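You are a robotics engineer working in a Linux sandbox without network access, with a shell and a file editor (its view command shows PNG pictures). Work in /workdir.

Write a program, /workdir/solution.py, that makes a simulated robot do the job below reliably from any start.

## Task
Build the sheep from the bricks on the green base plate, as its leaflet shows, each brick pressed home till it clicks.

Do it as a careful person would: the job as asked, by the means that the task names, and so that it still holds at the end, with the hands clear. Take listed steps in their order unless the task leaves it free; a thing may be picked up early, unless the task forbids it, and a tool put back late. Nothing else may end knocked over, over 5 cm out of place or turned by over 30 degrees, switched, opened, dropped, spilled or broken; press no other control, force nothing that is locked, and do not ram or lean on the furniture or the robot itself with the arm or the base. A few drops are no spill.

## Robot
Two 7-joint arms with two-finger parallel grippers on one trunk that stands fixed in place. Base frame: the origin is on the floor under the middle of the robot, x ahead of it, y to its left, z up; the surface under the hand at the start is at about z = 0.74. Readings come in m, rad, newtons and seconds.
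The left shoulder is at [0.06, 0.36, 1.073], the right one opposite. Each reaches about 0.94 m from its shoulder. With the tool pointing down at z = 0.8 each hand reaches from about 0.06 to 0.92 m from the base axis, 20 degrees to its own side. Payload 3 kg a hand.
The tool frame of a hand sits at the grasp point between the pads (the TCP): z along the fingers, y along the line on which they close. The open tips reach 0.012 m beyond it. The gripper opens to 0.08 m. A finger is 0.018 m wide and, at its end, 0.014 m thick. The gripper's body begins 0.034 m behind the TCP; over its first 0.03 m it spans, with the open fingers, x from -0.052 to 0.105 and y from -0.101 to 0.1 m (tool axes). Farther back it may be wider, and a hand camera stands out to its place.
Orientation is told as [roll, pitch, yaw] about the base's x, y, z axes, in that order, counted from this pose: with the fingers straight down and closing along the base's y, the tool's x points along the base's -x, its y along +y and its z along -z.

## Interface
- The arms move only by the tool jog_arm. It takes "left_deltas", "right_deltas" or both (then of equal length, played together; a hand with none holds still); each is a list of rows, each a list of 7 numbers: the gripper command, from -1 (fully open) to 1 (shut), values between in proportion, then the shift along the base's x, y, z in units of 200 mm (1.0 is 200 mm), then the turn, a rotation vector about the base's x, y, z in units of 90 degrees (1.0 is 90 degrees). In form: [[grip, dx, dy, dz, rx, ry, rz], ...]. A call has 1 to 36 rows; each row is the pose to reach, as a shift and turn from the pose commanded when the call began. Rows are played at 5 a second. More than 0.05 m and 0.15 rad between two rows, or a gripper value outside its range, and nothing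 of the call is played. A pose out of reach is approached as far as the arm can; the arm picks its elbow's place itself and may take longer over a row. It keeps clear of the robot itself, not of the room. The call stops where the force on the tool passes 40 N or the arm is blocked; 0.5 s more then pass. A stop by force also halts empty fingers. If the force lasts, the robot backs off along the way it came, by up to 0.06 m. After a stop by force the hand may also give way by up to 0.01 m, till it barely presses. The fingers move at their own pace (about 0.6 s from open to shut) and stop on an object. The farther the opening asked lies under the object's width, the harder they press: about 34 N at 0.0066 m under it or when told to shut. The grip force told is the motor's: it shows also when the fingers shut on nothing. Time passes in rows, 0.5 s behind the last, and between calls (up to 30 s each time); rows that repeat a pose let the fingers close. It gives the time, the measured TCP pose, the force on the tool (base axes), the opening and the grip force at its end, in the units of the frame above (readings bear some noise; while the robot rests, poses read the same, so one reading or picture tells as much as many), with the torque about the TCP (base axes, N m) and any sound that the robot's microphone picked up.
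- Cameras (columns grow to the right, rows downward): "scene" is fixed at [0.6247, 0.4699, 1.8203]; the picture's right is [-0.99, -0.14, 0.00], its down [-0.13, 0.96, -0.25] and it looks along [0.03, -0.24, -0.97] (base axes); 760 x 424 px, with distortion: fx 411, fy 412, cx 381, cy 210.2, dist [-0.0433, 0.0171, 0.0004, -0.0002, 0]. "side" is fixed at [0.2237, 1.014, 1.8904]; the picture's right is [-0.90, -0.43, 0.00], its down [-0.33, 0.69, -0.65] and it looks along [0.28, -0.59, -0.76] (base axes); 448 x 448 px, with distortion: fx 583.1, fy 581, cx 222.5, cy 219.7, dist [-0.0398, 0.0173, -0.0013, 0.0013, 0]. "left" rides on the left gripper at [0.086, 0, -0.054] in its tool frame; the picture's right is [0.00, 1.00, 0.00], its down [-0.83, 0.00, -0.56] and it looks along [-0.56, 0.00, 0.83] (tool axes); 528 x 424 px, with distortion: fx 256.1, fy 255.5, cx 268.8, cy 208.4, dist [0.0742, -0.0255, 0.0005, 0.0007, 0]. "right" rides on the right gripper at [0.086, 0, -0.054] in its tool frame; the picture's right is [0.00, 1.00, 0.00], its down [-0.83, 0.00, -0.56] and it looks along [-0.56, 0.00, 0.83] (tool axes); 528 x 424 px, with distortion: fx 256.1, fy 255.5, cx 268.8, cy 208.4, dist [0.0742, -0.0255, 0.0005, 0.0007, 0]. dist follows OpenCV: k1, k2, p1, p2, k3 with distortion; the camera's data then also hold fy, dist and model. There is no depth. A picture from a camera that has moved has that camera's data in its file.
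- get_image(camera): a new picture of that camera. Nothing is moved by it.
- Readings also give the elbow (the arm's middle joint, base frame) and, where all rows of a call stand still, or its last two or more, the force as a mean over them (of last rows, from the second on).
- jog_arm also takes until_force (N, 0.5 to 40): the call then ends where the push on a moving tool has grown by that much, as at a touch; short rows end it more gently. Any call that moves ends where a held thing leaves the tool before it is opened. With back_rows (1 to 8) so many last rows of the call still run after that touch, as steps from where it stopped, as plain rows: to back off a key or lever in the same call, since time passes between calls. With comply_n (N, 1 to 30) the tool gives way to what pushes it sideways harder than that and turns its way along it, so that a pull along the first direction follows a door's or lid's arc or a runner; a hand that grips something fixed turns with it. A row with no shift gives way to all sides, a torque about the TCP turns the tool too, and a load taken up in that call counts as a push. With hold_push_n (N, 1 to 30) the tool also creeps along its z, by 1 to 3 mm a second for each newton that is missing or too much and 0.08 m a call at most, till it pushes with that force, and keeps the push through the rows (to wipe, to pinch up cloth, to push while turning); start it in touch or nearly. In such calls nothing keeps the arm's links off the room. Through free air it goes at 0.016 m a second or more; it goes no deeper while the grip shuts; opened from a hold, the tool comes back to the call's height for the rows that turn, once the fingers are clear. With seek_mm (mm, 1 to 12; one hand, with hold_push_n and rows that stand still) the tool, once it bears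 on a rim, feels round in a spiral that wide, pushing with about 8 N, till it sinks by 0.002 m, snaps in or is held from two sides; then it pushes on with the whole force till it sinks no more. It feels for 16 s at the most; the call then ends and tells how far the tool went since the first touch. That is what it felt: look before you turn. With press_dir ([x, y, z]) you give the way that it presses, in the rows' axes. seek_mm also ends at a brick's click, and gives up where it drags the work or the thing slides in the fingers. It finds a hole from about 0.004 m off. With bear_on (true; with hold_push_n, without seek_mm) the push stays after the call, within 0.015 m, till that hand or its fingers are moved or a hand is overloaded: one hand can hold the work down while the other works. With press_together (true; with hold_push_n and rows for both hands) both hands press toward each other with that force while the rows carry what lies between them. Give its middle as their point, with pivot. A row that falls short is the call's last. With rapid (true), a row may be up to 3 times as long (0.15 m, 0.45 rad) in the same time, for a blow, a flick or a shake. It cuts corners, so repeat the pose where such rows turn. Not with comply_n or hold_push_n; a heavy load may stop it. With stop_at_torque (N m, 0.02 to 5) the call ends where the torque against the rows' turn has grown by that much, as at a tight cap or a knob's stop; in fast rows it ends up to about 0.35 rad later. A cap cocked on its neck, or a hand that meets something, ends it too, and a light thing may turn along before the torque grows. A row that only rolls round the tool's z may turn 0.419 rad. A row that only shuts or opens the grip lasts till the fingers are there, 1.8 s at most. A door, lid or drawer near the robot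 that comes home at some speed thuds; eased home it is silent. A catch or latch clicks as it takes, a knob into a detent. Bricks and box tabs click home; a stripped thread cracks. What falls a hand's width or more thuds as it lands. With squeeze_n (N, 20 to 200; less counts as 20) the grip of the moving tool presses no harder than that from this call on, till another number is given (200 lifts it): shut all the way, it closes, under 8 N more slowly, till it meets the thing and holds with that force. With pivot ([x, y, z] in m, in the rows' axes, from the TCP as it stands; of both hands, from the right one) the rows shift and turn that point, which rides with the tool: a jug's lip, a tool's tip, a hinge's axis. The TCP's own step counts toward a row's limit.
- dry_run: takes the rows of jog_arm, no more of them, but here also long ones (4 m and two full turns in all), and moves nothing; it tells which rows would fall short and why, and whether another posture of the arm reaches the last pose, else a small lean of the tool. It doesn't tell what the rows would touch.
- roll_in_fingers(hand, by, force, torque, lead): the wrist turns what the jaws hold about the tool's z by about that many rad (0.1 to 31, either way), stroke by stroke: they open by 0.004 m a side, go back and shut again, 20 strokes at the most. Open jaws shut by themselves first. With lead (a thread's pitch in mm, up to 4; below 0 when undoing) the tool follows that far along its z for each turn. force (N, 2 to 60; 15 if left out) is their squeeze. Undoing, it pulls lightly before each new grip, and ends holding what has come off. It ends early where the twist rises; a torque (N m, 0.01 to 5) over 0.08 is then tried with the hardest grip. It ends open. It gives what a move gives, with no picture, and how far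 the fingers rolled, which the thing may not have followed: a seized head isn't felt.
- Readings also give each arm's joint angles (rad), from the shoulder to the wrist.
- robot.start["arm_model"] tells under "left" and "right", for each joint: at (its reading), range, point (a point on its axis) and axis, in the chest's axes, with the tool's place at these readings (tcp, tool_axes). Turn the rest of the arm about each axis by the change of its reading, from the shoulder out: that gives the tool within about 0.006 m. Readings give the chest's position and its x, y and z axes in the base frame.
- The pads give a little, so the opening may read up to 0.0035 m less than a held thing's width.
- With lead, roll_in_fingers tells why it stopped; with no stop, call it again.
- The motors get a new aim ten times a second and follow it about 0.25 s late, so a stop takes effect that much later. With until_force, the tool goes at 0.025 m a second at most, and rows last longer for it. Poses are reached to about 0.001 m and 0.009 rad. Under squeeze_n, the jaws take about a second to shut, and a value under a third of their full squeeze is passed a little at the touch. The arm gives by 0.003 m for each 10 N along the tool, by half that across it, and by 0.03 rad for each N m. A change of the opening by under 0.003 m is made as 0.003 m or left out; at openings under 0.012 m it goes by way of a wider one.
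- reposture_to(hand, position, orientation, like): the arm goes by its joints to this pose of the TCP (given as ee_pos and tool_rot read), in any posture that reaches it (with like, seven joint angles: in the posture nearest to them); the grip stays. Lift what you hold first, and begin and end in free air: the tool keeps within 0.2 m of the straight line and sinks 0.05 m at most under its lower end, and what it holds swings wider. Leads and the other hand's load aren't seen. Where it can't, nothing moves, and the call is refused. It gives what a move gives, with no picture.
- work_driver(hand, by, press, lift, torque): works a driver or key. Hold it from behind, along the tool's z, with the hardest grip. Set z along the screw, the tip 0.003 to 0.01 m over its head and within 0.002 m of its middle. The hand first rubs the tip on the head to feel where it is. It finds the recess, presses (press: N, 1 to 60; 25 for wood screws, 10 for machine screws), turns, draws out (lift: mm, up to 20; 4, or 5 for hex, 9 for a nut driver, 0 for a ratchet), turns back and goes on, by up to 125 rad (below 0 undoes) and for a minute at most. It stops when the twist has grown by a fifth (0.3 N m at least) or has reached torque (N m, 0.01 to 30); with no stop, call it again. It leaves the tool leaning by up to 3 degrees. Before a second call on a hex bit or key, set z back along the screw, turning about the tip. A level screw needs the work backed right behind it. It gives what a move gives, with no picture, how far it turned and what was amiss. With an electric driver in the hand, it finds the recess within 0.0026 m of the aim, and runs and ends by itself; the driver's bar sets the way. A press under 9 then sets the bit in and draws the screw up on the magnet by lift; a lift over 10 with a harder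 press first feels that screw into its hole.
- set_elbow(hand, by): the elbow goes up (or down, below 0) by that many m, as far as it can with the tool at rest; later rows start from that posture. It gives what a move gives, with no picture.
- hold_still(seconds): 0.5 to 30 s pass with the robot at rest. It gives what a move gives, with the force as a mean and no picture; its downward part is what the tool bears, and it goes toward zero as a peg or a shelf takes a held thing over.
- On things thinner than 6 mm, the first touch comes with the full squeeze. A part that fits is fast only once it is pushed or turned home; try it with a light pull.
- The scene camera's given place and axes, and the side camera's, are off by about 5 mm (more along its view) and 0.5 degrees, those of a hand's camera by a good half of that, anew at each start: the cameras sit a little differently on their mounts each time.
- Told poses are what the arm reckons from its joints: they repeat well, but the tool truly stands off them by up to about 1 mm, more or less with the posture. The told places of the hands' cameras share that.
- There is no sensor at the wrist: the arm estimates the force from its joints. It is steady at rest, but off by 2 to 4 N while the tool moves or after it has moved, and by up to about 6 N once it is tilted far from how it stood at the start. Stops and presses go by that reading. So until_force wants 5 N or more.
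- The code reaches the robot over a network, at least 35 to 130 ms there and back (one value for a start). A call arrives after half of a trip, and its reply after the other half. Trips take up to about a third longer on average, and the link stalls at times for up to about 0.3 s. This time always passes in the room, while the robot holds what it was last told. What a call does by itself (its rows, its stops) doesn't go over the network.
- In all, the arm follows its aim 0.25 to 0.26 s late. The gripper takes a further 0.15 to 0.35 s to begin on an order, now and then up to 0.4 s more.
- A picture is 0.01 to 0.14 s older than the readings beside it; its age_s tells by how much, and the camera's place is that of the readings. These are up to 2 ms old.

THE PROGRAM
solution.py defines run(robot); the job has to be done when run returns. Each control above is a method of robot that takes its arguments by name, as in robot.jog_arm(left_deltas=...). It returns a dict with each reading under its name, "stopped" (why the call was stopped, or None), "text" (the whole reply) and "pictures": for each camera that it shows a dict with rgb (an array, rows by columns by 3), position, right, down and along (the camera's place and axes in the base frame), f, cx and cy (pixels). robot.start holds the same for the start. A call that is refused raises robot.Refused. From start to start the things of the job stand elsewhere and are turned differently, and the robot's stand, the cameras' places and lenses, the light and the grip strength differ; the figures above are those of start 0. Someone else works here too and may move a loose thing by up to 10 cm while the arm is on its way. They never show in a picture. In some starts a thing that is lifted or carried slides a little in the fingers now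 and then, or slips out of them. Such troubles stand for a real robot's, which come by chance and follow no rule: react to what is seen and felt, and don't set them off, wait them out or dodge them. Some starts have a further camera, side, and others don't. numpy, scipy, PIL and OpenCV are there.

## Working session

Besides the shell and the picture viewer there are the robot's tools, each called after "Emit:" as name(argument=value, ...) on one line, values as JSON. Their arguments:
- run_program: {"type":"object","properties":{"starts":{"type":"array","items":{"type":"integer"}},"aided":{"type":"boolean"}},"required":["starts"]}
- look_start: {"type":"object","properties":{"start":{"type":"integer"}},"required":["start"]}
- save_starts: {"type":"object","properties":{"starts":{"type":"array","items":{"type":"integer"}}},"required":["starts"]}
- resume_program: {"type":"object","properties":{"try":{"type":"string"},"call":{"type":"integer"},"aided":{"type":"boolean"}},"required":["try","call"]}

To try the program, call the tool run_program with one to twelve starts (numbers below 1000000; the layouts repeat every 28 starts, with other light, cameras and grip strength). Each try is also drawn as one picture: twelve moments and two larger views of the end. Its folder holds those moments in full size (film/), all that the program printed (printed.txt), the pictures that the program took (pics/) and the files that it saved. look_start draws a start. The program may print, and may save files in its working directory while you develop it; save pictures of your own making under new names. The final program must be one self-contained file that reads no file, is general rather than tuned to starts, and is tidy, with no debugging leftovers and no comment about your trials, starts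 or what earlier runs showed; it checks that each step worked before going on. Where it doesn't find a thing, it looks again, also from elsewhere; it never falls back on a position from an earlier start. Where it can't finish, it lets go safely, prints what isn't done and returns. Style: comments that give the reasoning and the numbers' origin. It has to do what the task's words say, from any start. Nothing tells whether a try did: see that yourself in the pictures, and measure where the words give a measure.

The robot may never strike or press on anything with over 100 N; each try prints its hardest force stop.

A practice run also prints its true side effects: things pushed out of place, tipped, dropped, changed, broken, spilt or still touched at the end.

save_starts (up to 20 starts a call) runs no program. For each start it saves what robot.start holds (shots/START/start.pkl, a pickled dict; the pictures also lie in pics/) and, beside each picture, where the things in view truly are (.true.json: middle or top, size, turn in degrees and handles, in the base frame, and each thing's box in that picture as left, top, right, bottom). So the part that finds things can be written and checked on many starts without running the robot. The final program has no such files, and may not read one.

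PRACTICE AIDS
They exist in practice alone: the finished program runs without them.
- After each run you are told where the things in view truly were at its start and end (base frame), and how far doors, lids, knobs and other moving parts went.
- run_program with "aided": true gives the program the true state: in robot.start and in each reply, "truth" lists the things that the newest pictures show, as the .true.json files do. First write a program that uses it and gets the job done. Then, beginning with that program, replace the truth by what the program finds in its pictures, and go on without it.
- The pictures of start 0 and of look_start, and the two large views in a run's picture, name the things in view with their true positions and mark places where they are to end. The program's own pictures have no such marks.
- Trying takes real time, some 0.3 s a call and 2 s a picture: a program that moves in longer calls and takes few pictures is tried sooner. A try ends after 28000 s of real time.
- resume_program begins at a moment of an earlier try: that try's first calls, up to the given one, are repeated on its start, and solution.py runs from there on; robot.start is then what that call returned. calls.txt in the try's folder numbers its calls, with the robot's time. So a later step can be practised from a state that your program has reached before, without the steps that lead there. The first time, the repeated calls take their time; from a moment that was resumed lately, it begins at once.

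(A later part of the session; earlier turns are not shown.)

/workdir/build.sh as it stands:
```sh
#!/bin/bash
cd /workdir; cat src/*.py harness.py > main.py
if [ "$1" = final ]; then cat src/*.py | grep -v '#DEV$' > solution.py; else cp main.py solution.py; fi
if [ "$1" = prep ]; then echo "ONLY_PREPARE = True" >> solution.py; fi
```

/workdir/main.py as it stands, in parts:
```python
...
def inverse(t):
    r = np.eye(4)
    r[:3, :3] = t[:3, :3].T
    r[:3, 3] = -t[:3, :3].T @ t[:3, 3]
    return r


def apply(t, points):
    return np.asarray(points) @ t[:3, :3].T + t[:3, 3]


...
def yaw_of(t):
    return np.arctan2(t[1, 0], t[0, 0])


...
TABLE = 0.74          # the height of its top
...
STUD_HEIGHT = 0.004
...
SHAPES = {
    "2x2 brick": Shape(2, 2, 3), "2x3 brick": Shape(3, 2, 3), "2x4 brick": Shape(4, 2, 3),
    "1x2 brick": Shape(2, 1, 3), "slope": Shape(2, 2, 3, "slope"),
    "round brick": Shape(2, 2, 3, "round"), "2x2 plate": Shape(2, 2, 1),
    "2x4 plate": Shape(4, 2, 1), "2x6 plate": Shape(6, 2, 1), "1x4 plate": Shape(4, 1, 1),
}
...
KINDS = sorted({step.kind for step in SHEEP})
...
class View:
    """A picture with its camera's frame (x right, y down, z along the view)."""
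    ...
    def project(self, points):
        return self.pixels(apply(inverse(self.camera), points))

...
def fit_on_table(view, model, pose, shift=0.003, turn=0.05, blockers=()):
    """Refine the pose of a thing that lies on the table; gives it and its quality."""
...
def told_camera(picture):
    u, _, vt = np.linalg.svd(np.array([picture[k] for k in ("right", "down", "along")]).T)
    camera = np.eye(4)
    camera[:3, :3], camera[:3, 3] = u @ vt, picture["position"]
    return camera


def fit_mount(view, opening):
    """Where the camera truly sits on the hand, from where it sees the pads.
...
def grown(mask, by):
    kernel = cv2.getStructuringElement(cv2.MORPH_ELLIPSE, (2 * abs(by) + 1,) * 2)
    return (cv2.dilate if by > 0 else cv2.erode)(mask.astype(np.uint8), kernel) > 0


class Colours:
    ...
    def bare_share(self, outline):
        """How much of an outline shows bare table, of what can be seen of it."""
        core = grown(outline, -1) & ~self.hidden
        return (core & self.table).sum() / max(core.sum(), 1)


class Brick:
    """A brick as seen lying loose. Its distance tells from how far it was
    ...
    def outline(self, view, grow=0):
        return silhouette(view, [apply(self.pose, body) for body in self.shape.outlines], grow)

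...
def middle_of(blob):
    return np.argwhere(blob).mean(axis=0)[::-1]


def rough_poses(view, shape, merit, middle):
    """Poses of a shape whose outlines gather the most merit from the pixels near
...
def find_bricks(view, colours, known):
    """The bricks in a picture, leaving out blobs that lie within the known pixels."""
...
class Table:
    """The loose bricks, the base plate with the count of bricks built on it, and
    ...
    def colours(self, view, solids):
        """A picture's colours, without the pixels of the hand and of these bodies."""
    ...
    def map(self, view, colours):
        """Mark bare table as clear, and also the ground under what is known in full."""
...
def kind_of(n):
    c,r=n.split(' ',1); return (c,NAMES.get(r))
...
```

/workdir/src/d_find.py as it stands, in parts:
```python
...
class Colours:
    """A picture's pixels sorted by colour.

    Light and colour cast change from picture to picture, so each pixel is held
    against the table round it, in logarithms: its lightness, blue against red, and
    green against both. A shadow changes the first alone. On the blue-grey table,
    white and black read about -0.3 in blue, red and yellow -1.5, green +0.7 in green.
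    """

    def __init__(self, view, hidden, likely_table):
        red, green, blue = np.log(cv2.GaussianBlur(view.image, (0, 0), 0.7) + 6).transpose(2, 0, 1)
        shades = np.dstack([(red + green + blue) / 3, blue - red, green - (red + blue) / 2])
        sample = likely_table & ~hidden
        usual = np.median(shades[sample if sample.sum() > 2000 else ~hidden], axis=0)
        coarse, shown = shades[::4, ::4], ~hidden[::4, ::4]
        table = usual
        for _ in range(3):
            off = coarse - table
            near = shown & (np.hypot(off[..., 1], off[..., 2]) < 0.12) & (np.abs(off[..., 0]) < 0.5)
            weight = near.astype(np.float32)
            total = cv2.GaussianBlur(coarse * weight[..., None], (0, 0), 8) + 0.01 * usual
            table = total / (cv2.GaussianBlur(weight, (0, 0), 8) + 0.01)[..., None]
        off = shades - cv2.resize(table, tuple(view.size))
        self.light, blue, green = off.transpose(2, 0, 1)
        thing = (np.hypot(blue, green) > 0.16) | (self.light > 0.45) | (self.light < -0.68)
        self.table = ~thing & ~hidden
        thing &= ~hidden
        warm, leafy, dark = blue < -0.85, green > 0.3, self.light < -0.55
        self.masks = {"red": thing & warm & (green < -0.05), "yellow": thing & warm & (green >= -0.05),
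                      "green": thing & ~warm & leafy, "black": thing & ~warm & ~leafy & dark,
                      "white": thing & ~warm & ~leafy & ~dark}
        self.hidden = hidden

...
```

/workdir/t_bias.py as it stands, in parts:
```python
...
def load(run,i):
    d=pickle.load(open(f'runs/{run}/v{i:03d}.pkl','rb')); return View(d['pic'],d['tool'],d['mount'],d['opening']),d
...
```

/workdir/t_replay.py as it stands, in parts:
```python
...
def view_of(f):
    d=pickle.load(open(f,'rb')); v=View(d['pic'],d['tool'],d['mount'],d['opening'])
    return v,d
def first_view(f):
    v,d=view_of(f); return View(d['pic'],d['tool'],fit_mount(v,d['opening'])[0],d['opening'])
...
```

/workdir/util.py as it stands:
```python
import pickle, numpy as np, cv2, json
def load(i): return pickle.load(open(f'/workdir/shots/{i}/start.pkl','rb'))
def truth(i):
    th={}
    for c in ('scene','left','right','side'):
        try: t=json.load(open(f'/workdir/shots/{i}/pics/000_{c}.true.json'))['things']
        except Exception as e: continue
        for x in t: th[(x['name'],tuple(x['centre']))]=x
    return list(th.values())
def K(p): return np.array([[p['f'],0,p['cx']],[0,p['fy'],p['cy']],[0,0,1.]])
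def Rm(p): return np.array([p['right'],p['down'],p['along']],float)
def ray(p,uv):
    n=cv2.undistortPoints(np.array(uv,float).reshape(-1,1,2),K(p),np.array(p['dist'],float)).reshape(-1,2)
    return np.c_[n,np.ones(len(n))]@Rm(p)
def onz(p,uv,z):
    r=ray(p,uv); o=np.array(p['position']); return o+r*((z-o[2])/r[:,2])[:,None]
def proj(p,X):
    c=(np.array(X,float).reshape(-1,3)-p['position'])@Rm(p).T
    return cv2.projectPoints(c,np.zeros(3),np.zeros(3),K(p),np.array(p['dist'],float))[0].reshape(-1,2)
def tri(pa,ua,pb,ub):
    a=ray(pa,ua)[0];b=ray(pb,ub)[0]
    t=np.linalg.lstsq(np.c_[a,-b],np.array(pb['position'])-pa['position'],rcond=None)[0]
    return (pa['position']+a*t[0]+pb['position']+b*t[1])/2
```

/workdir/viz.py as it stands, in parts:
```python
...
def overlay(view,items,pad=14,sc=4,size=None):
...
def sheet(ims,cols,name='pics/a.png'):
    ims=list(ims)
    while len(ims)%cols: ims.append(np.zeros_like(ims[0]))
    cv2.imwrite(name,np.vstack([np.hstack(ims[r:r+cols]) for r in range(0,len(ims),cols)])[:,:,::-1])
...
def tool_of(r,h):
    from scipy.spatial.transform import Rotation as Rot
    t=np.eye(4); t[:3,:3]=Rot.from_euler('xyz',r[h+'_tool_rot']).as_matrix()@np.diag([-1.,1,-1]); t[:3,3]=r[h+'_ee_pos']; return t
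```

```bash
cd /workdir && cat t_replay.py && cat viz.py && cat kin.py && python - <<'E'
import pickle,numpy as np
s=pickle.load(open('shots/0/start.pkl','rb'))
for h in ('left','right'):
    print(h, s['arm_model'][h]['range'], s['arm_model'][h]['at'])
print(s['arm_model']['left'])
E
```

```text
from main import *
import util,sys,glob,main
from viz import sheet
def view_of(f):
    d=pickle.load(open(f,'rb')); v=View(d['pic'],d['tool'],d['mount'],d['opening'])
    return v,d
def first_view(f):
    v,d=view_of(f); return View(d['pic'],d['tool'],fit_mount(v,d['opening'])[0],d['opening'])
def draw(t):
    h=(t.heights-TABLE); im=np.dstack([np.clip(h/0.3*255,0,255),(h>0)*90,t.clear*90]).astype(np.uint8); im=cv2.resize(im,None,fx=2,fy=2,interpolation=cv2.INTER_NEAREST)
    for s in t.obstacles().solids: cv2.polylines(im,[cv2.convexHull(np.int32((s.corners[:,:2]-MAP_CORNER)/CELL*2)[:,::-1].copy())],True,(255,255,255))
    return im[::-1,::-1][:,:700]
if __name__=='__main__':
  ims=[]
  for run in sys.argv[1:]:
    t=Table(); fs=sorted(glob.glob(f'runs/{run}/v*.pkl'))[:6]; T=util.truth(int(run.split('start')[1])%28)
    for k,f in enumerate(fs): t.absorb(first_view(f) if k==0 else view_of(f)[0])
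    for b in t.bricks:
        x=min(T,key=lambda x:np.linalg.norm(x['centre'][:2]-b.place[:2])); d=np.linalg.norm(x['centre'][:2]-b.place[:2])
        if d>0.004 or kind_of(x["name"])!=b.kind or b.ring<0.8: print(run,b.kind,b.place[:2].round(2),'q %.2f s %.2f'%(b.quality,b.score),round(b.distance,2),round(d,3),getattr(b,'ring',''))
    print(run,len(t.bricks)); ims.append(draw(t))
  sheet(ims,2)
import numpy as np, cv2
import main as M
def overlay(view,items,pad=14,sc=4,size=None):
    P=[view.project(M.apply(p,view.edges_of(m,p)[:,:3])) for m,p in items]
    a=np.vstack(P); lo=np.maximum(a.min(0).astype(int)-pad,0); hi=np.minimum(a.max(0).astype(int)+pad,view.size)
    im=view.image[lo[1]:hi[1],lo[0]:hi[0]]
    if size: sc=size/max(im.shape[:2])
    im=cv2.resize((255*np.clip(im/255,0,1)**0.65).astype(np.uint8),None,fx=sc,fy=sc,interpolation=cv2.INTER_CUBIC)
    for k,p in enumerate(P):
        for u,v in ((p-lo+0.5)*sc-0.5): cv2.circle(im,(int(u*16),int(v*16)),12,[(255,0,0),(255,255,0),(0,255,255)][k%3],-1,cv2.LINE_AA,4)
    im=im[::-1,::-1]
    if size: o=np.zeros((size+2,size+2,3),np.uint8); o[:im.shape[0],:im.shape[1]]=im; im=o
    return np.ascontiguousarray(im)
def sheet(ims,cols,name='pics/a.png'):
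    ims=list(ims)
    while len(ims)%cols: ims.append(np.zeros_like(ims[0]))
    cv2.imwrite(name,np.vstack([np.hstack(ims[r:r+cols]) for r in range(0,len(ims),cols)])[:,:,::-1])
NAMES={'two-by-two brick':'2x2 brick','two-by-three brick':'2x3 brick','two-by-four brick':'2x4 brick','one-by-two brick':'1x2 brick','two-by-two sloped brick':'slope','round brick':'round brick','two-by-two building plate':'2x2 plate','two-by-four building plate':'2x4 plate','two-by-six building plate':'2x6 plate','one-by-four building plate':'1x4 plate','base plate':'10x6 base plate'}
def kind(n):
    c,r=n.split(' ',1); return (c,NAMES.get(r))
def tool_of(r,h):
    from scipy.spatial.transform import Rotation as Rot
    t=np.eye(4); t[:3,:3]=Rot.from_euler('xyz',r[h+'_tool_rot']).as_matrix()@np.diag([-1.,1,-1]); t[:3,3]=r[h+'_ee_pos']; return t
import numpy as np
from scipy.spatial.transform import Rotation as Rot
R0=np.diag([-1.,1,-1])
def rod(a,t):
    K=np.array([[0,-a[2],a[1]],[a[2],0,-a[0]],[-a[1],a[0],0]]); return np.eye(3)+np.sin(t)*K+(1-np.cos(t))*K@K
class Arm:
    def __init__(s,start,h):
        m=start['arm_model'][h]; c=np.array(start['chest position'])
        s.q0=np.array(m['at']); s.lim=np.array(m['range']); s.pt=np.array(m['point'])+c; s.ax=np.array(m['axis']); s.ax/=np.linalg.norm(s.ax,axis=1)[:,None]
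        s.p=np.array(m['tcp'])+c; s.R=np.array(m['tool_axes']).T
    def fk(s,q):
        R=np.eye(3);t=np.zeros(3);A=[];P=[]
        for i in range(7):
            a=R@s.ax[i];p=R@s.pt[i]+t;A.append(a);P.append(p)
            Q=rod(a,q[i]-s.q0[i]); R=Q@R; t=Q@(t-p)+p
        p=R@s.p+t;A=np.array(A);P=np.array(P)
        return p,R@s.R,np.vstack([np.cross(A,p-P).T,A.T]),P
    def ik(s,p,R,q=None,n=100):
        q=s.q0.copy() if q is None else np.array(q,float)
        for _ in range(n):
            a,B,J,_=s.fk(q); e=np.r_[p-a,Rot.from_matrix(R@B.T).as_rotvec()]
            if np.abs(e).max()<1e-4: break
            d=J.T@np.linalg.solve(J@J.T+1e-3*np.eye(6),e); d*=min(1,0.3/np.abs(d).max())
            q=np.clip(q+d,s.lim[:,0],s.lim[:,1])
        return q,np.linalg.norm(e[:3]),np.linalg.norm(e[3:])
left [[-2.86234, 2.86234], [-1.72788, 1.72788], [-2.86234, 2.86234], [0.10472, 3.03687], [-2.86234, 2.86234], [-0.57596, 3.12414], [-3.64774, 2.07694]] [-0.08098, -0.44331, 0.03875, 2.57209, 0.0199, 1.01299, -0.0562]
right [[-2.86234, 2.86234], [-1.72788, 1.72788], [-2.86234, 2.86234], [0.10472, 3.03687], [-2.86234, 2.86234], [-0.57596, 3.12414], [-3.64774, 2.07694]] [0.49882, 0.35395, 0.07854, 1.8127, -0.03386, 0.97651, 0.59132]
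{'at': [-0.08098, -0.44331, 0.03875, 2.57209, 0.0199, 1.01299, -0.0562], 'range': [[-2.86234, 2.86234], [-1.72788, 1.72788], [-2.86234, 2.86234], [0.10472, 3.03687], [-2.86234, 2.86234], [-0.57596, 3.12414], [-3.64774, 2.07694]], 'point': [[0.06, 0.36, 0.0], [0.06, 0.36, 0.0], [-0.0751, 0.349, 0.2855], [-0.0006, 0.3519, 0.3208], [0.3683, 0.3711, 0.1874], [0.3683, 0.3711, 0.1874], [0.4561, 0.3761, 0.0804]], 'axis': [[0.0, 0.0, -1.0], [-0.081, 0.9967, 0.0], [0.4275, 0.0347, -0.9033], [-0.0461, 0.9988, 0.0166], [-0.8469, -0.0479, 0.5296], [-0.0566, 0.9984, -0.0003], [0.0003, 0.0003, 1.0]], 'slides': [False, False, False, False, False, False, False], 'tcp': [0.4561, 0.376, -0.0196], 'tool_axes': [[-1.0, -0.0005, 0.0003], [-0.0005, 1.0, -0.0003], [-0.0003, -0.0003, -1.0]]}
```

```bash
cd /workdir
sed -i 's/\[:6\]; T=/[:8]; T=/' t_replay.py && python t_replay.py 013_start0 013_start2 && python - <<'E'
import sys; sys.argv=['x']
from t_replay import *
ims=[]
for r in ('013_start0','013_start2'):
  for k in (1,2,3):
    v,d=view_of(f'runs/{r}/v{k:03d}.pkl'); ims.append(np.asarray(d['pic']['rgb'])[::-1,::-1])
sheet(ims,3,'pics/b.png')
E
```

```text
013_start0 ('red', '2x2 plate') [ 0.59 -0.25] q 0.46 s 1.62 0.41 0.131 0.61
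013_start0 ('white', '2x6 plate') [ 0.53 -0.25] q 0.47 s 1.35 0.41 0.123 0.88
013_start0 ('white', 'slope') [ 0.63 -0.33] q 0.44 s 1.47 0.42 0.216 0.62
013_start0 ('white', '2x6 plate') [ 0.65 -0.25] q 0.42 s 1.21 0.42 0.158 0.76
013_start0 ('white', 'slope') [ 0.68 -0.33] q 0.45 s 1.47 0.44 0.241 0.63
013_start0 ('white', 'slope') [ 0.75 -0.25] q 0.48 s 1.56 0.46 0.186 0.63
013_start0 20
013_start2 ('red', '2x2 plate') [ 0.59 -0.2 ] q 0.43 s 1.58 0.42 0.176 0.59
013_start2 ('white', '2x6 plate') [ 0.53 -0.28] q 0.44 s 1.49 0.41 0.25 0.89
013_start2 ('white', '2x4 plate') [ 0.64 -0.28] q 0.45 s 1.47 0.42 0.24 0.72
013_start2 ('white', '2x4 plate') [ 0.7  -0.28] q 0.44 s 1.48 0.44 0.215 0.73
013_start2 ('black', 'slope') [0.63 0.33] q 0.59 s 1.52 0.47 0.002 1.0
013_start2 19
```

View /workdir/pics/b.png

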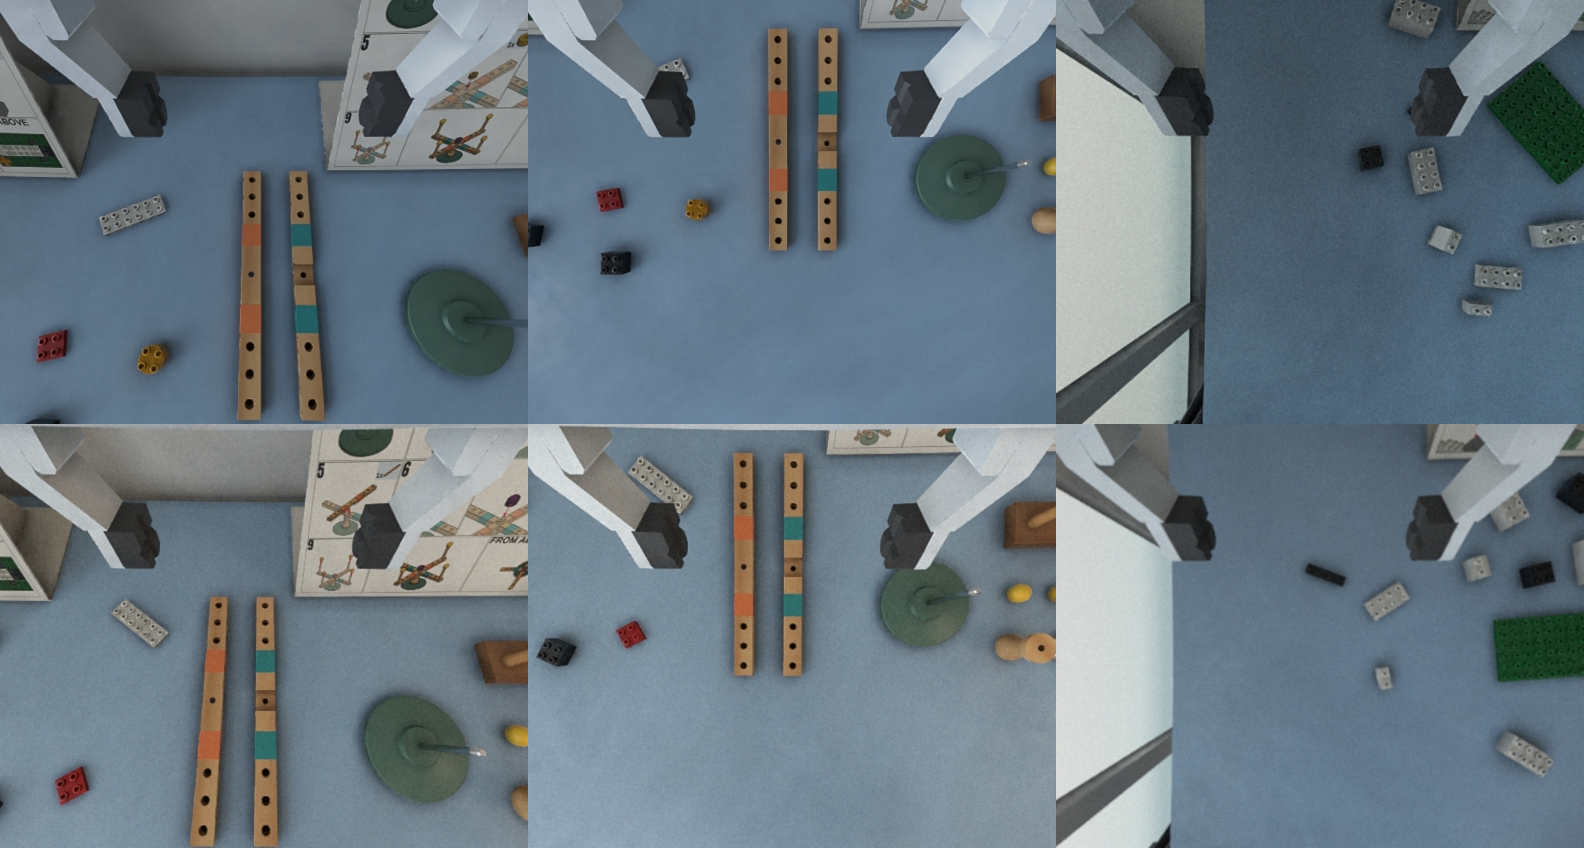

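View /workdir/pics/a.png

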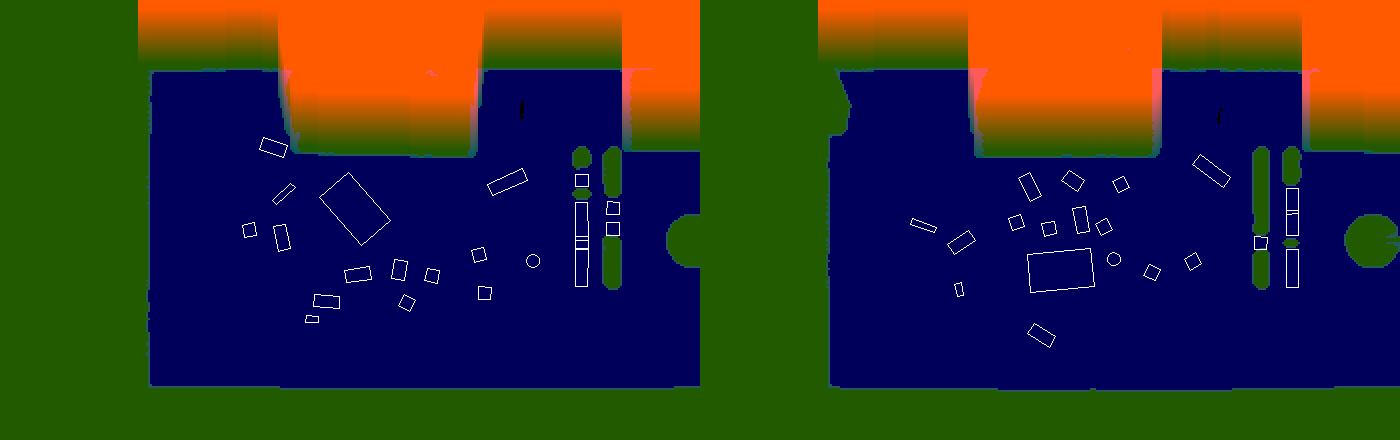

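```bash
cd /workdir && cat util.py && cat > t_feat.py <<'E'
# features of true and false detections over all saved pictures
import sys; sys.argv=['x']
from t_replay import *
import main
from multiprocessing import Pool
def feats(v,T,tag):
    t=Table(); c=t.colours(v,[]); out=[]
    red, green, blue = np.log(cv2.GaussianBlur(v.image, (0, 0), 0.7) + 6).transpose(2, 0, 1)
    sh=np.dstack([(red + green + blue) / 3, blue - red, green - (red + blue) / 2])
    for b in find_bricks(v,c,np.zeros_like(c.table)):
        x=min(T,key=lambda x:np.linalg.norm(x['centre'][:2]-b.place[:2])); d=np.linalg.norm(x['centre'][:2]-b.place[:2])
        o=b.outline(v); ring=grown(o,14)&~grown(o,3)&c.table
        col=np.median(sh[grown(o,-1)],axis=0)-np.median(sh[ring],axis=0)
        out.append(dict(tag=tag,kind=b.kind,true=kind_of(x['name']),d=d,col=col,ring=b.ring,q=b.quality,s=b.score,dist=b.distance,xy=b.place[:2]))
    return out
def job(a):
    if a[0]=='shot':
        s=pickle.load(open(f'shots/{a[1]}/start.pkl','rb')); from viz import tool_of
        tool=tool_of(s,a[2]); p=s['pictures'][a[2]]; m=inverse(tool)@told_camera(p); v=View(p,tool,m,0.08); v=View(p,tool,fit_mount(v,0.08)[0],0.08)
        return feats(v,util.truth(a[1]),str(a))
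    f=a[1]; v=first_view(f); return feats(v,util.truth(int(f.split('start')[1].split('/')[0])%28),f)
if __name__=='__main__':
    J=[('shot',i,h) for i in range(32) for h in ('left','right')]+[('run',f) for r in glob.glob('runs/01[123]_*') for f in sorted(glob.glob(r+'/v*.pkl'))[:11]]
    cv2.setNumThreads(1)
    with Pool(2) as p: R=sum(p.map(job,J),[])
    pickle.dump(R,open('feat.pkl','wb')); print(len(R))
E
time python t_feat.py && python - <<'E'
import pickle,numpy as np
np.set_printoptions(precision=2,suppress=True,linewidth=200)
R=pickle.load(open('/workdir/feat.pkl','rb'))
for c in ('white','black','red','yellow'):
    A=[r for r in R if r['kind'][0]==c and r['d']<0.012]
    X=np.array([[*r['col'],r['ring'],r['q'],r['s']] for r in A]); print(c,len(A)); print(np.percentile(X,[0,2,50,98,100],axis=0))
for r in R:
    if r['d']>=0.012: print(r['tag'][-26:],r['kind'],r['xy'],r['col'],r['ring'],round(r['q'],2),round(r['s'],2),round(r['d'],3))
E
```

```text
import pickle, numpy as np, cv2, json
def load(i): return pickle.load(open(f'/workdir/shots/{i}/start.pkl','rb'))
def truth(i):
    th={}
    for c in ('scene','left','right','side'):
        try: t=json.load(open(f'/workdir/shots/{i}/pics/000_{c}.true.json'))['things']
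        except Exception as e: continue
        for x in t: th[(x['name'],tuple(x['centre']))]=x
    return list(th.values())
def K(p): return np.array([[p['f'],0,p['cx']],[0,p['fy'],p['cy']],[0,0,1.]])
def Rm(p): return np.array([p['right'],p['down'],p['along']],float)
def ray(p,uv):
    n=cv2.undistortPoints(np.array(uv,float).reshape(-1,1,2),K(p),np.array(p['dist'],float)).reshape(-1,2)
    return np.c_[n,np.ones(len(n))]@Rm(p)
def onz(p,uv,z):
    r=ray(p,uv); o=np.array(p['position']); return o+r*((z-o[2])/r[:,2])[:,None]
def proj(p,X):
    c=(np.array(X,float).reshape(-1,3)-p['position'])@Rm(p).T
    return cv2.projectPoints(c,np.zeros(3),np.zeros(3),K(p),np.array(p['dist'],float))[0].reshape(-1,2)
def tri(pa,ua,pb,ub):
    a=ray(pa,ua)[0];b=ray(pb,ub)[0]
    t=np.linalg.lstsq(np.c_[a,-b],np.array(pb['position'])-pa['position'],rcond=None)[0]
    return (pa['position']+a*t[0]+pb['position']+b*t[1])/2
926
white 456
[[-0.53 -0.36 -0.03  0.7   0.43  0.9 ]
 [-0.11 -0.35 -0.01  0.86  0.48  1.5 ]
 [ 0.13 -0.32 -0.01  1.    0.69  1.83]
 [ 0.3  -0.26  0.    1.    0.85  2.01]
 [ 0.49 -0.24  0.    1.    0.93  2.09]]
black 312
[[-1.53 -0.34 -0.03  0.73  0.43  1.34]
 [-1.39 -0.29 -0.02  0.87  0.48  1.46]
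 [-1.22 -0.18 -0.01  1.    0.66  1.73]
 [-0.78 -0.04 -0.    1.    0.82  1.96]
 [-0.64 -0.01  0.    1.    0.91  2.04]]
red 53
[[-0.99 -1.59 -0.63  1.    0.48  1.61]
 [-0.94 -1.56 -0.61  1.    0.5   1.62]
 [-0.86 -1.39 -0.55  1.    0.71  1.88]
 [-0.75 -1.2  -0.49  1.    0.83  1.98]
 [-0.75 -1.11 -0.44  1.    0.87  2.03]]
yellow 64
[[-0.73 -2.04  0.16  0.97  0.5   1.63]
 [-0.62 -1.95  0.19  1.    0.53  1.69]
 [-0.49 -1.68  0.35  1.    0.68  1.83]
 [-0.39 -1.23  0.49  1.    0.8   1.97]
 [-0.37 -1.12  0.51  1.    0.82  2.  ]]
('shot', 6, 'right') ('white', 'slope') [ 0.8  -0.16] [-0.05 -0.86  0.02] 0.77 0.43 0.96 0.248
('shot', 7, 'right') ('red', '2x2 plate') [ 0.65 -0.31] [-0.04 -1.23 -0.06] 0.56 0.43 1.57 0.141
('shot', 7, 'right') ('red', '2x2 plate') [ 0.77 -0.31] [-0.04 -1.18 -0.07] 0.56 0.47 1.59 0.096
('shot', 7, 'right') ('yellow', 'round brick') [ 0.8  -0.31] [ 0.01 -0.85  0.04] 0.51 0.43 1.13 0.109
('shot', 7, 'right') ('white', '2x4 brick') [ 0.7  -0.31] [ 0.04 -0.85  0.04] 0.65 0.42 1.37 0.11
('shot', 8, 'right') ('white', '2x4 brick') [ 0.88 -0.11] [-0.07 -0.83  0.02] 0.86 0.42 1.25 0.196
('shot', 9, 'right') ('white', '2x4 brick') [ 0.56 -0.31] [-0.05 -0.79  0.04] 0.83 0.48 1.34 0.12
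('shot', 9, 'right') ('white', '2x4 plate') [0.7 0.4] [-0.07 -0.28 -0.  ] 0.99 0.46 1.45 0.016
('shot', 22, 'right') ('white', '2x4 plate') [ 0.7  -0.34] [-0.2  -0.14  0.14] 0.61 0.43 1.35 0.212
('shot', 22, 'right') ('white', '2x6 plate') [ 0.78 -0.27] [-0.01 -0.84  0.04] 0.68 0.45 1.41 0.161
('shot', 24, 'right') ('white', '2x4 plate') [ 0.75 -0.29] [-0.24 -0.3   0.09] 0.61 0.45 1.39 0.207
('shot', 27, 'right') ('red', '2x2 plate') [ 0.6  -0.06] [ 0.04 -1.25 -0.06] 0.58 0.43 1.58 0.152
('shot', 27, 'right') ('red', '2x2 plate') [ 0.72 -0.06] [ 0.06 -1.24 -0.06] 0.57 0.54 1.68 0.136
('shot', 27, 'right') ('white', '2x6 plate') [ 0.54 -0.06] [ 0.1  -0.8   0.04] 0.89 0.46 1.49 0.193
('shot', 27, 'right') ('white', '1x2 brick') [ 0.68 -0.13] [ 0.18 -0.82  0.04] 0.55 0.42 1.36 0.206
('shot', 27, 'right') ('white', '2x4 brick') [ 0.77 -0.13] [ 0.17 -0.8   0.03] 0.76 0.43 1.29 0.227
('shot', 27, 'right') ('white', '2x6 plate') [ 0.79 -0.06] [-0.04 -0.86  0.03] 0.84 0.47 1.28 0.17
('shot', 27, 'right') ('white', '2x6 plate') [ 0.77 -0.06] [-0.01 -0.87  0.03] 0.78 0.48 1.41 0.158
('shot', 28, 'right') ('white', '1x2 brick') [ 0.5  -0.25] [-0.05 -0.87  0.03] 0.53 0.45 1.29 0.127
('shot', 31, 'right') ('white', '2x6 plate') [ 0.53 -0.26] [ 0.15 -0.8   0.04] 0.65 0.43 1.42 0.213
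('shot', 31, 'right') ('white', '2x4 brick') [ 0.77 -0.33] [ 0.18 -0.81  0.03] 0.72 0.43 1.28 0.311
('shot', 31, 'right') ('white', '2x4 brick') [ 0.78 -0.26] [-0.06 -0.83  0.03] 0.82 0.45 1.22 0.237
runs/013_start2/v001.pkl ('white', '2x4 plate') [ 0.63 -0.28] [-0.12 -0.84  0.03] 0.72 0.49 1.51 0.246
runs/013_start2/v001.pkl ('white', 'slope') [ 0.68 -0.28] [ 0.13 -0.75  0.04] 0.64 0.58 1.65 0.222
runs/013_start2/v002.pkl ('red', '2x2 plate') [ 0.59 -0.2 ] [-0.02 -1.26 -0.08] 0.59 0.43 1.58 0.176
runs/013_start2/v002.pkl ('white', '2x6 plate') [ 0.53 -0.28] [ 0.03 -0.83  0.02] 0.89 0.44 1.49 0.25
runs/013_start2/v002.pkl ('white', '2x4 plate') [ 0.64 -0.28] [-0.04 -0.85  0.02] 0.72 0.45 1.47 0.24
runs/013_start2/v002.pkl ('white', '2x4 plate') [ 0.7  -0.28] [-0.15 -0.02  0.16] 0.73 0.44 1.48 0.215
runs/013_start0/v001.pkl ('red', '2x2 plate') [ 0.59 -0.25] [ 0.03 -1.26 -0.08] 0.62 0.46 1.56 0.131
runs/013_start0/v001.pkl ('white', 'slope') [ 0.62 -0.33] [ 0.15 -0.86  0.03] 0.61 0.51 1.49 0.214
runs/013_start0/v001.pkl ('white', '2x4 plate') [ 0.67 -0.33] [-0.1  -0.87  0.02] 0.71 0.43 1.43 0.234
runs/013_start0/v001.pkl ('white', '2x6 plate') [ 0.77 -0.25] [-0.03 -0.88  0.02] 0.87 0.43 1.0 0.188
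runs/013_start0/v001.pkl ('white', 'slope') [ 0.74 -0.25] [ 0.05 -0.87  0.03] 0.61 0.49 1.45 0.186
runs/013_start0/v002.pkl ('red', '2x2 plate') [ 0.59 -0.25] [-0.   -1.23 -0.07] 0.61 0.46 1.62 0.131
runs/013_start0/v002.pkl ('white', '2x6 plate') [ 0.53 -0.25] [-0.06 -0.8   0.03] 0.88 0.47 1.35 0.123
runs/013_start0/v002.pkl ('white', 'slope') [ 0.63 -0.33] [ 0.15 -0.86  0.03] 0.62 0.44 1.46 0.216
runs/013_start0/v002.pkl ('white', '2x6 plate') [ 0.65 -0.25] [ 0.02 -0.86  0.03] 0.76 0.42 1.21 0.158
runs/013_start0/v002.pkl ('white', 'slope') [ 0.68 -0.33] [ 0.16 -0.86  0.03] 0.63 0.45 1.47 0.241
runs/013_start0/v002.pkl ('white', '2x6 plate') [ 0.77 -0.25] [-0.05 -0.86  0.03] 0.89 0.44 1.2 0.188
runs/013_start0/v002.pkl ('white', 'slope') [ 0.75 -0.25] [ 0.06 -0.85  0.03] 0.63 0.48 1.56 0.186
runs/011_start22/v003.pkl ('white', '2x6 plate') [0.84 0.08] [ 0.27 -0.32 -0.01] 0.82 0.54 1.41 0.127
real	1m27.307s
user	2m37.975s
sys	0m7.646s
```

```bash
cd /workdir && python - <<'E'
import re
p='src/d_find.py'; s=open(p).read()
old=s[s.index("        warm, leafy, dark = "):s.index("        self.hidden = hidden")]
new='''        grey, dark = (blue > -0.6) & (np.abs(green) < 0.3), self.light < -0.55
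        self.masks = {"red": thing & (blue < -0.85) & (green < -0.28), "green": thing & (green > 0.3) & (blue > -0.85),
                      "yellow": thing & (blue < -0.95) & (green > 0.08), "black": thing & grey & dark,
                      "white": thing & grey & ~dark & (np.abs(green) < 0.08)}
'''
s=s.replace(old,new)
s=s.replace("""white and black read about -0.3 in blue, red and yellow -1.5, green +0.7 in green.""","""white and black read about -0.3 in blue, wood -0.8, red and yellow -1.5. In green,
    red reads -0.55, yellow +0.35 and the base plate +0.7.""")
open(p,'w').write(s)
p='t_feat.py'; s=open(p).read()
s=s.replace("        out.append(dict(","""        px=np.round(v.project(apply(b.pose,b.shape.model.studs+(0,0,STUD_HEIGHT)))).astype(int); hole=np.mean(cv2.erode(c.light,np.ones((3,3)))[px[:,1],px[:,0]])-np.median(c.light[o])
        out.append(dict(hole=hole,""")
open(p,'w').write(s)
E
./build.sh; python t_feat.py && python - <<'E'
import pickle,numpy as np
np.set_printoptions(precision=2,suppress=True,linewidth=200)
R=pickle.load(open('/workdir/feat.pkl','rb'))
for c in ('white','black','red','yellow'):
    A=[r for r in R if r['kind'][0]==c and r['d']<0.012]
    X=np.array([[r['hole'],r['ring'],r['q'],r['s']] for r in A]); print(c,len(A),sum(r['kind']!=r['true'] for r in A)); print(np.percentile(X,[0,2,50,98,100],axis=0))
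for r in R:
    if r['d']>=0.012 or r['kind']!=r['true']: print(r['tag'][-26:],r['kind'],r['true'],r['xy'],r['col'],r['ring'],round(r['q'],2),round(r['s'],2),round(r['d'],3),'dist %.2f hole %.2f'%(r['dist'],r['hole']))
E
```

```text
887
white 456 17
[[-2.    0.7   0.43  0.9 ]
 [-0.88  0.86  0.48  1.5 ]
 [-0.18  1.    0.69  1.83]
 [ 0.01  1.    0.85  2.01]
 [ 0.06  1.    0.93  2.09]]
black 312 17
[[-1.42  0.73  0.43  1.34]
 [-0.99  0.87  0.48  1.46]
 [-0.28  1.    0.66  1.73]
 [-0.03  1.    0.82  1.96]
 [ 0.06  1.    0.91  2.04]]
red 53 0
[[-0.81  1.    0.48  1.61]
 [-0.79  1.    0.5   1.62]
 [-0.29  1.    0.71  1.88]
 [-0.13  1.    0.83  1.98]
 [-0.11  1.    0.87  2.03]]
yellow 64 0
[[-1.18  0.97  0.49  1.61]
 [-1.12  1.    0.55  1.69]
 [-0.42  1.    0.68  1.82]
 [-0.03  1.    0.8   1.96]
 [-0.01  1.    0.83  2.  ]]
('shot', 2, 'left') ('black', 'slope') ('black', '2x2 brick') [0.63 0.33] [-1.22 -0.11 -0.01] 1.0 0.51 1.51 0.002 dist 0.48 hole -0.00
('shot', 4, 'left') ('white', '1x2 brick') ('white', 'slope') [0.8  0.39] [ 0.06 -0.29 -0.01] 1.0 0.62 1.58 0.012 dist 0.43 hole 0.03
('shot', 6, 'left') ('black', 'slope') ('black', '2x2 brick') [0.69 0.22] [-1.23 -0.08 -0.01] 0.99 0.5 1.6 0.003 dist 0.59 hole -0.04
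('shot', 6, 'left') ('black', 'slope') ('black', '2x2 brick') [0.76 0.32] [-1.27 -0.08 -0.  ] 0.99 0.51 1.59 0.003 dist 0.59 hole -0.03
('shot', 8, 'left') ('black', 'slope') ('black', '2x2 brick') [0.77 0.45] [-1.24 -0.03 -0.01] 1.0 0.51 1.45 0.003 dist 0.66 hole 0.04
('shot', 9, 'right') ('black', 'slope') ('black', '2x2 brick') [0.5  0.16] [-1.4  -0.11 -0.01] 1.0 0.5 1.48 0.001 dist 0.46 hole -0.25
('shot', 9, 'right') ('white', '2x4 plate') ('white', '2x4 brick') [0.7 0.4] [-0.07 -0.28 -0.  ] 0.99 0.46 1.45 0.016 dist 0.69 hole -0.10
('shot', 10, 'left') ('white', '1x2 brick') ('white', 'slope') [0.5  0.76] [-0.29 -0.27 -0.  ] 0.99 0.7 1.63 0.008 dist 0.48 hole -0.17
('shot', 15, 'left') ('white', '1x2 brick') ('white', 'slope') [0.48 0.35] [ 0.2  -0.3  -0.01] 0.99 0.69 1.66 0.007 dist 0.45 hole -0.27
('shot', 17, 'left') ('black', 'slope') ('black', '2x2 brick') [0.61 0.56] [-1.3  -0.12 -0.01] 1.0 0.55 1.56 0.001 dist 0.45 hole -0.12
('shot', 18, 'right') ('white', '2x2 brick') ('white', 'slope') [0.68 0.25] [ 0.23 -0.33 -0.01] 0.99 0.61 1.76 0.0 dist 0.47 hole -0.13
('shot', 19, 'left') ('black', 'slope') ('black', '2x2 brick') [0.82 0.64] [-1.38 -0.01 -0.  ] 1.0 0.52 1.62 0.003 dist 0.63 hole 0.01
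('shot', 22, 'left') ('black', 'slope') ('black', '2x2 brick') [0.66 0.28] [-1.25 -0.11 -0.01] 1.0 0.52 1.6 0.001 dist 0.52 hole -0.08
('shot', 22, 'left') ('black', 'slope') ('black', '2x2 brick') [0.73 0.35] [-1.34 -0.08 -0.01] 1.0 0.47 1.51 0.001 dist 0.57 hole -0.06
('shot', 23, 'right') ('black', 'slope') ('black', '2x2 brick') [ 0.72 -0.15] [-1.29 -0.14 -0.01] 1.0 0.48 1.61 0.003 dist 0.48 hole -0.16
('shot', 23, 'right') ('black', 'slope') ('black', '2x2 brick') [0.82 0.34] [-1.36 -0.07 -0.01] 0.94 0.48 1.55 0.004 dist 0.63 hole -0.18
('shot', 24, 'right') ('white', '1x2 brick') ('white', 'slope') [0.67 0.29] [-0.11 -0.26 -0.  ] 1.0 0.71 1.58 0.008 dist 0.51 hole -0.03
('shot', 26, 'right') ('black', 'slope') ('black', '2x2 brick') [0.62 0.11] [-1.22 -0.19 -0.01] 1.0 0.55 1.58 0.003 dist 0.43 hole -0.35
('shot', 27, 'left') ('white', '2x4 plate') ('white', '2x4 brick') [0.6  0.83] [-0.05 -0.3  -0.  ] 0.94 0.49 1.45 0.009 dist 0.50 hole -0.16
('shot', 29, 'left') ('black', 'slope') ('black', '2x2 brick') [0.63 0.22] [-1.13 -0.12 -0.01] 1.0 0.51 1.51 0.001 dist 0.56 hole -0.11
runs/011_start7/v001.pkl ('white', '1x2 brick') ('white', 'slope') [0.74 0.3 ] [ 0.26 -0.27 -0.01] 0.96 0.74 1.78 0.006 dist 0.57 hole -0.32
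runs/011_start1/v010.pkl ('white', '1x2 brick') ('white', 'slope') [0.85 0.64] [-0.09 -0.27 -0.  ] 0.7 0.74 1.67 0.007 dist 0.30 hole -1.07
runs/011_start1/v010.pkl ('white', '1x2 brick') ('white', 'slope') [0.85 0.64] [-0.09 -0.27 -0.  ] 0.7 0.73 0.9 0.007 dist 0.30 hole -1.07
runs/011_start1/v010.pkl ('white', '1x2 brick') ('white', 'slope') [0.85 0.64] [-0.09 -0.27 -0.  ] 0.7 0.73 0.9 0.007 dist 0.30 hole -1.07
runs/011_start1/v011.pkl ('white', '1x2 brick') ('white', 'slope') [0.85 0.64] [-0.16 -0.28  0.  ] 0.76 0.76 1.74 0.008 dist 0.28 hole -1.01
runs/011_start1/v011.pkl ('white', '1x2 brick') ('white', 'slope') [0.85 0.64] [-0.16 -0.28  0.  ] 0.76 0.76 0.95 0.008 dist 0.28 hole -1.01
runs/011_start1/v011.pkl ('white', '1x2 brick') ('white', 'slope') [0.85 0.64] [-0.16 -0.28  0.  ] 0.76 0.76 0.95 0.008 dist 0.28 hole -1.01
runs/013_start2/v005.pkl ('black', 'slope') ('black', '2x2 brick') [0.63 0.33] [-1.08 -0.26 -0.02] 1.0 0.66 1.81 0.0 dist 0.39 hole -0.13
runs/013_start2/v006.pkl ('black', 'slope') ('black', '2x2 brick') [0.63 0.33] [-1.1  -0.24 -0.01] 1.0 0.53 1.49 0.002 dist 0.42 hole -0.10
runs/013_start2/v007.pkl ('black', 'slope') ('black', '2x2 brick') [0.52 0.07] [-1.1  -0.24 -0.01] 1.0 0.67 1.77 0.001 dist 0.41 hole -0.06
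runs/013_start2/v008.pkl ('black', 'slope') ('black', '2x2 brick') [0.63 0.33] [-1.02 -0.17 -0.01] 1.0 0.59 1.52 0.001 dist 0.47 hole -0.35
runs/013_start2/v010.pkl ('white', '1x2 brick') ('white', 'slope') [0.64 0.42] [ 0.29 -0.3  -0.01] 0.85 0.66 1.73 0.007 dist 0.28 hole -0.63
runs/013_start0/v005.pkl ('white', 'slope') ('black', 'slope') [0.51 0.12] [-0.44 -0.24 -0.03] 1.0 0.59 1.61 0.001 dist 0.46 hole -1.67
runs/013_start0/v009.pkl ('white', 'slope') ('black', 'slope') [0.51 0.12] [-0.53 -0.24 -0.02] 1.0 0.61 1.63 0.001 dist 0.38 hole -2.00
runs/011_start22/v003.pkl ('white', '2x4 plate') ('white', '2x4 brick') [0.51 0.32] [ 0.14 -0.28 -0.  ] 0.91 0.65 1.7 0.011 dist 0.48 hole -0.25
runs/011_start22/v003.pkl ('white', '2x6 plate') ('white', '2x6 plate') [0.84 0.08] [ 0.27 -0.32 -0.01] 0.81 0.56 1.43 0.127 dist 0.50 hole -0.48
```

```bash
cd /workdir && cat > t_dbg.py <<'E'
import sys; A=sys.argv[1:]; sys.argv=['x']
from t_replay import *
from viz import overlay
ims=[]
for a in A:
    f,x,y=a.split(','); v,d=view_of('runs/'+f+'.pkl'); t=Table(); c=t.colours(v,[]); P=np.array([float(x),float(y),TABLE+0.01]); u=np.round(v.project(P)).astype(int)
    rest=c.masks['black']|c.masks['white']; n,lab=cv2.connectedComponents(grown(grown(rest,-2),2).astype(np.uint8))
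    k=min(range(1,n),key=lambda k:np.linalg.norm(middle_of(lab==k)-u)); blob=lab==k; area=blob.sum()
    w=45; sl=np.s_[max(u[1]-w,0):u[1]+w,max(u[0]-w,0):u[0]+w]
    m=np.dstack([blob*255,c.table*120,c.masks['black']*255]).astype(np.uint8)
    ims+=[cv2.resize(q[sl].astype(np.uint8),(302,302),interpolation=cv2.INTER_NEAREST)[::-1,::-1] for q in (v.image,m)]
    R=[]
    for kind in KINDS:
        own=blob&c.masks[kind[0]]
        if kind[0] in('black','white') and own.sum()>0.15*area:
            merit=(0.7*blob+0.3*own-1.0*c.table-0.05).astype(np.float32)
            for gain,pose in rough_poses(v,SHAPES[kind[1]],merit,middle_of(blob)):
                sh=SHAPES[kind[1]]; pose,q=fit_on_table(v,sh.model,pose,0.004,0.18); o=Brick(kind,pose).outline(v); bare=c.bare_share(o); ow=(o&c.masks[kind[0]]).sum()/o.sum()
                R.append((q+(o&blob).sum()/area-2*bare+0.2*ow,kind,gain/area,q,bare,(o&blob).sum()/area,pose))
    R.sort(key=lambda r:-r[0]); print(a)
    for r in R[:5]: print('  %.2f'%r[0],r[1],'gain %.2f q %.2f bare %.2f cover %.2f'%r[2:6],round(np.degrees(yaw_of(r[6]))))
    ims+=[overlay(v,[(SHAPES[r[1][1]].model,r[6])],size=300) for r in R[:2]]
sheet(ims,4)
E
python t_dbg.py 011_start1/v011,0.85,0.64 013_start2/v010,0.643,0.409 013_start2/v005,0.63,0.326 013_start0/v009,0.511,0.119
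```

```text
011_start1/v011,0.85,0.64
  1.74 ('white', '1x2 brick') gain 0.77 q 0.76 bare 0.00 cover 0.79 164
  1.64 ('white', 'slope') gain 0.77 q 0.62 bare 0.03 cover 0.89 74
  1.64 ('white', 'slope') gain 0.81 q 0.62 bare 0.03 cover 0.89 74
  1.45 ('white', '2x2 brick') gain 0.64 q 0.72 bare 0.19 cover 0.96 -16
  1.36 ('white', '2x4 brick') gain 0.63 q 0.71 bare 0.23 cover 0.95 74
013_start2/v010,0.643,0.409
  1.73 ('white', '1x2 brick') gain 0.85 q 0.66 bare 0.00 cover 0.87 15
  1.66 ('white', 'slope') gain 0.87 q 0.56 bare 0.00 cover 0.91 -75
  1.42 ('white', '2x4 brick') gain 0.64 q 0.67 bare 0.20 cover 0.98 105
  1.42 ('white', '2x2 brick') gain 0.64 q 0.67 bare 0.20 cover 0.98 15
  1.40 ('white', 'slope') gain 0.69 q 0.34 bare 0.03 cover 0.92 -84
013_start2/v005,0.63,0.326
  1.81 ('black', 'slope') gain 0.79 q 0.66 bare 0.01 cover 1.00 -167
  1.81 ('black', 'slope') gain 0.77 q 0.69 bare 0.02 cover 1.00 102
  1.80 ('black', '2x2 brick') gain 0.77 q 0.70 bare 0.03 cover 1.00 13
  1.80 ('black', 'slope') gain 0.83 q 0.64 bare 0.01 cover 0.99 -77
  1.77 ('black', 'slope') gain 0.81 q 0.64 bare 0.01 cover 0.98 12
013_start0/v009,0.511,0.119
  1.64 ('black', 'slope') gain 0.65 q 0.62 bare 0.02 cover 0.98 80
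  1.64 ('white', 'slope') gain 0.69 q 0.61 bare 0.02 cover 0.98 80
  1.64 ('black', 'slope') gain 0.69 q 0.61 bare 0.02 cover 0.98 80
  1.54 ('black', '2x2 brick') gain 0.67 q 0.55 bare 0.04 cover 0.98 78
  1.54 ('white', '2x2 brick') gain 0.68 q 0.55 bare 0.04 cover 0.98 78
```

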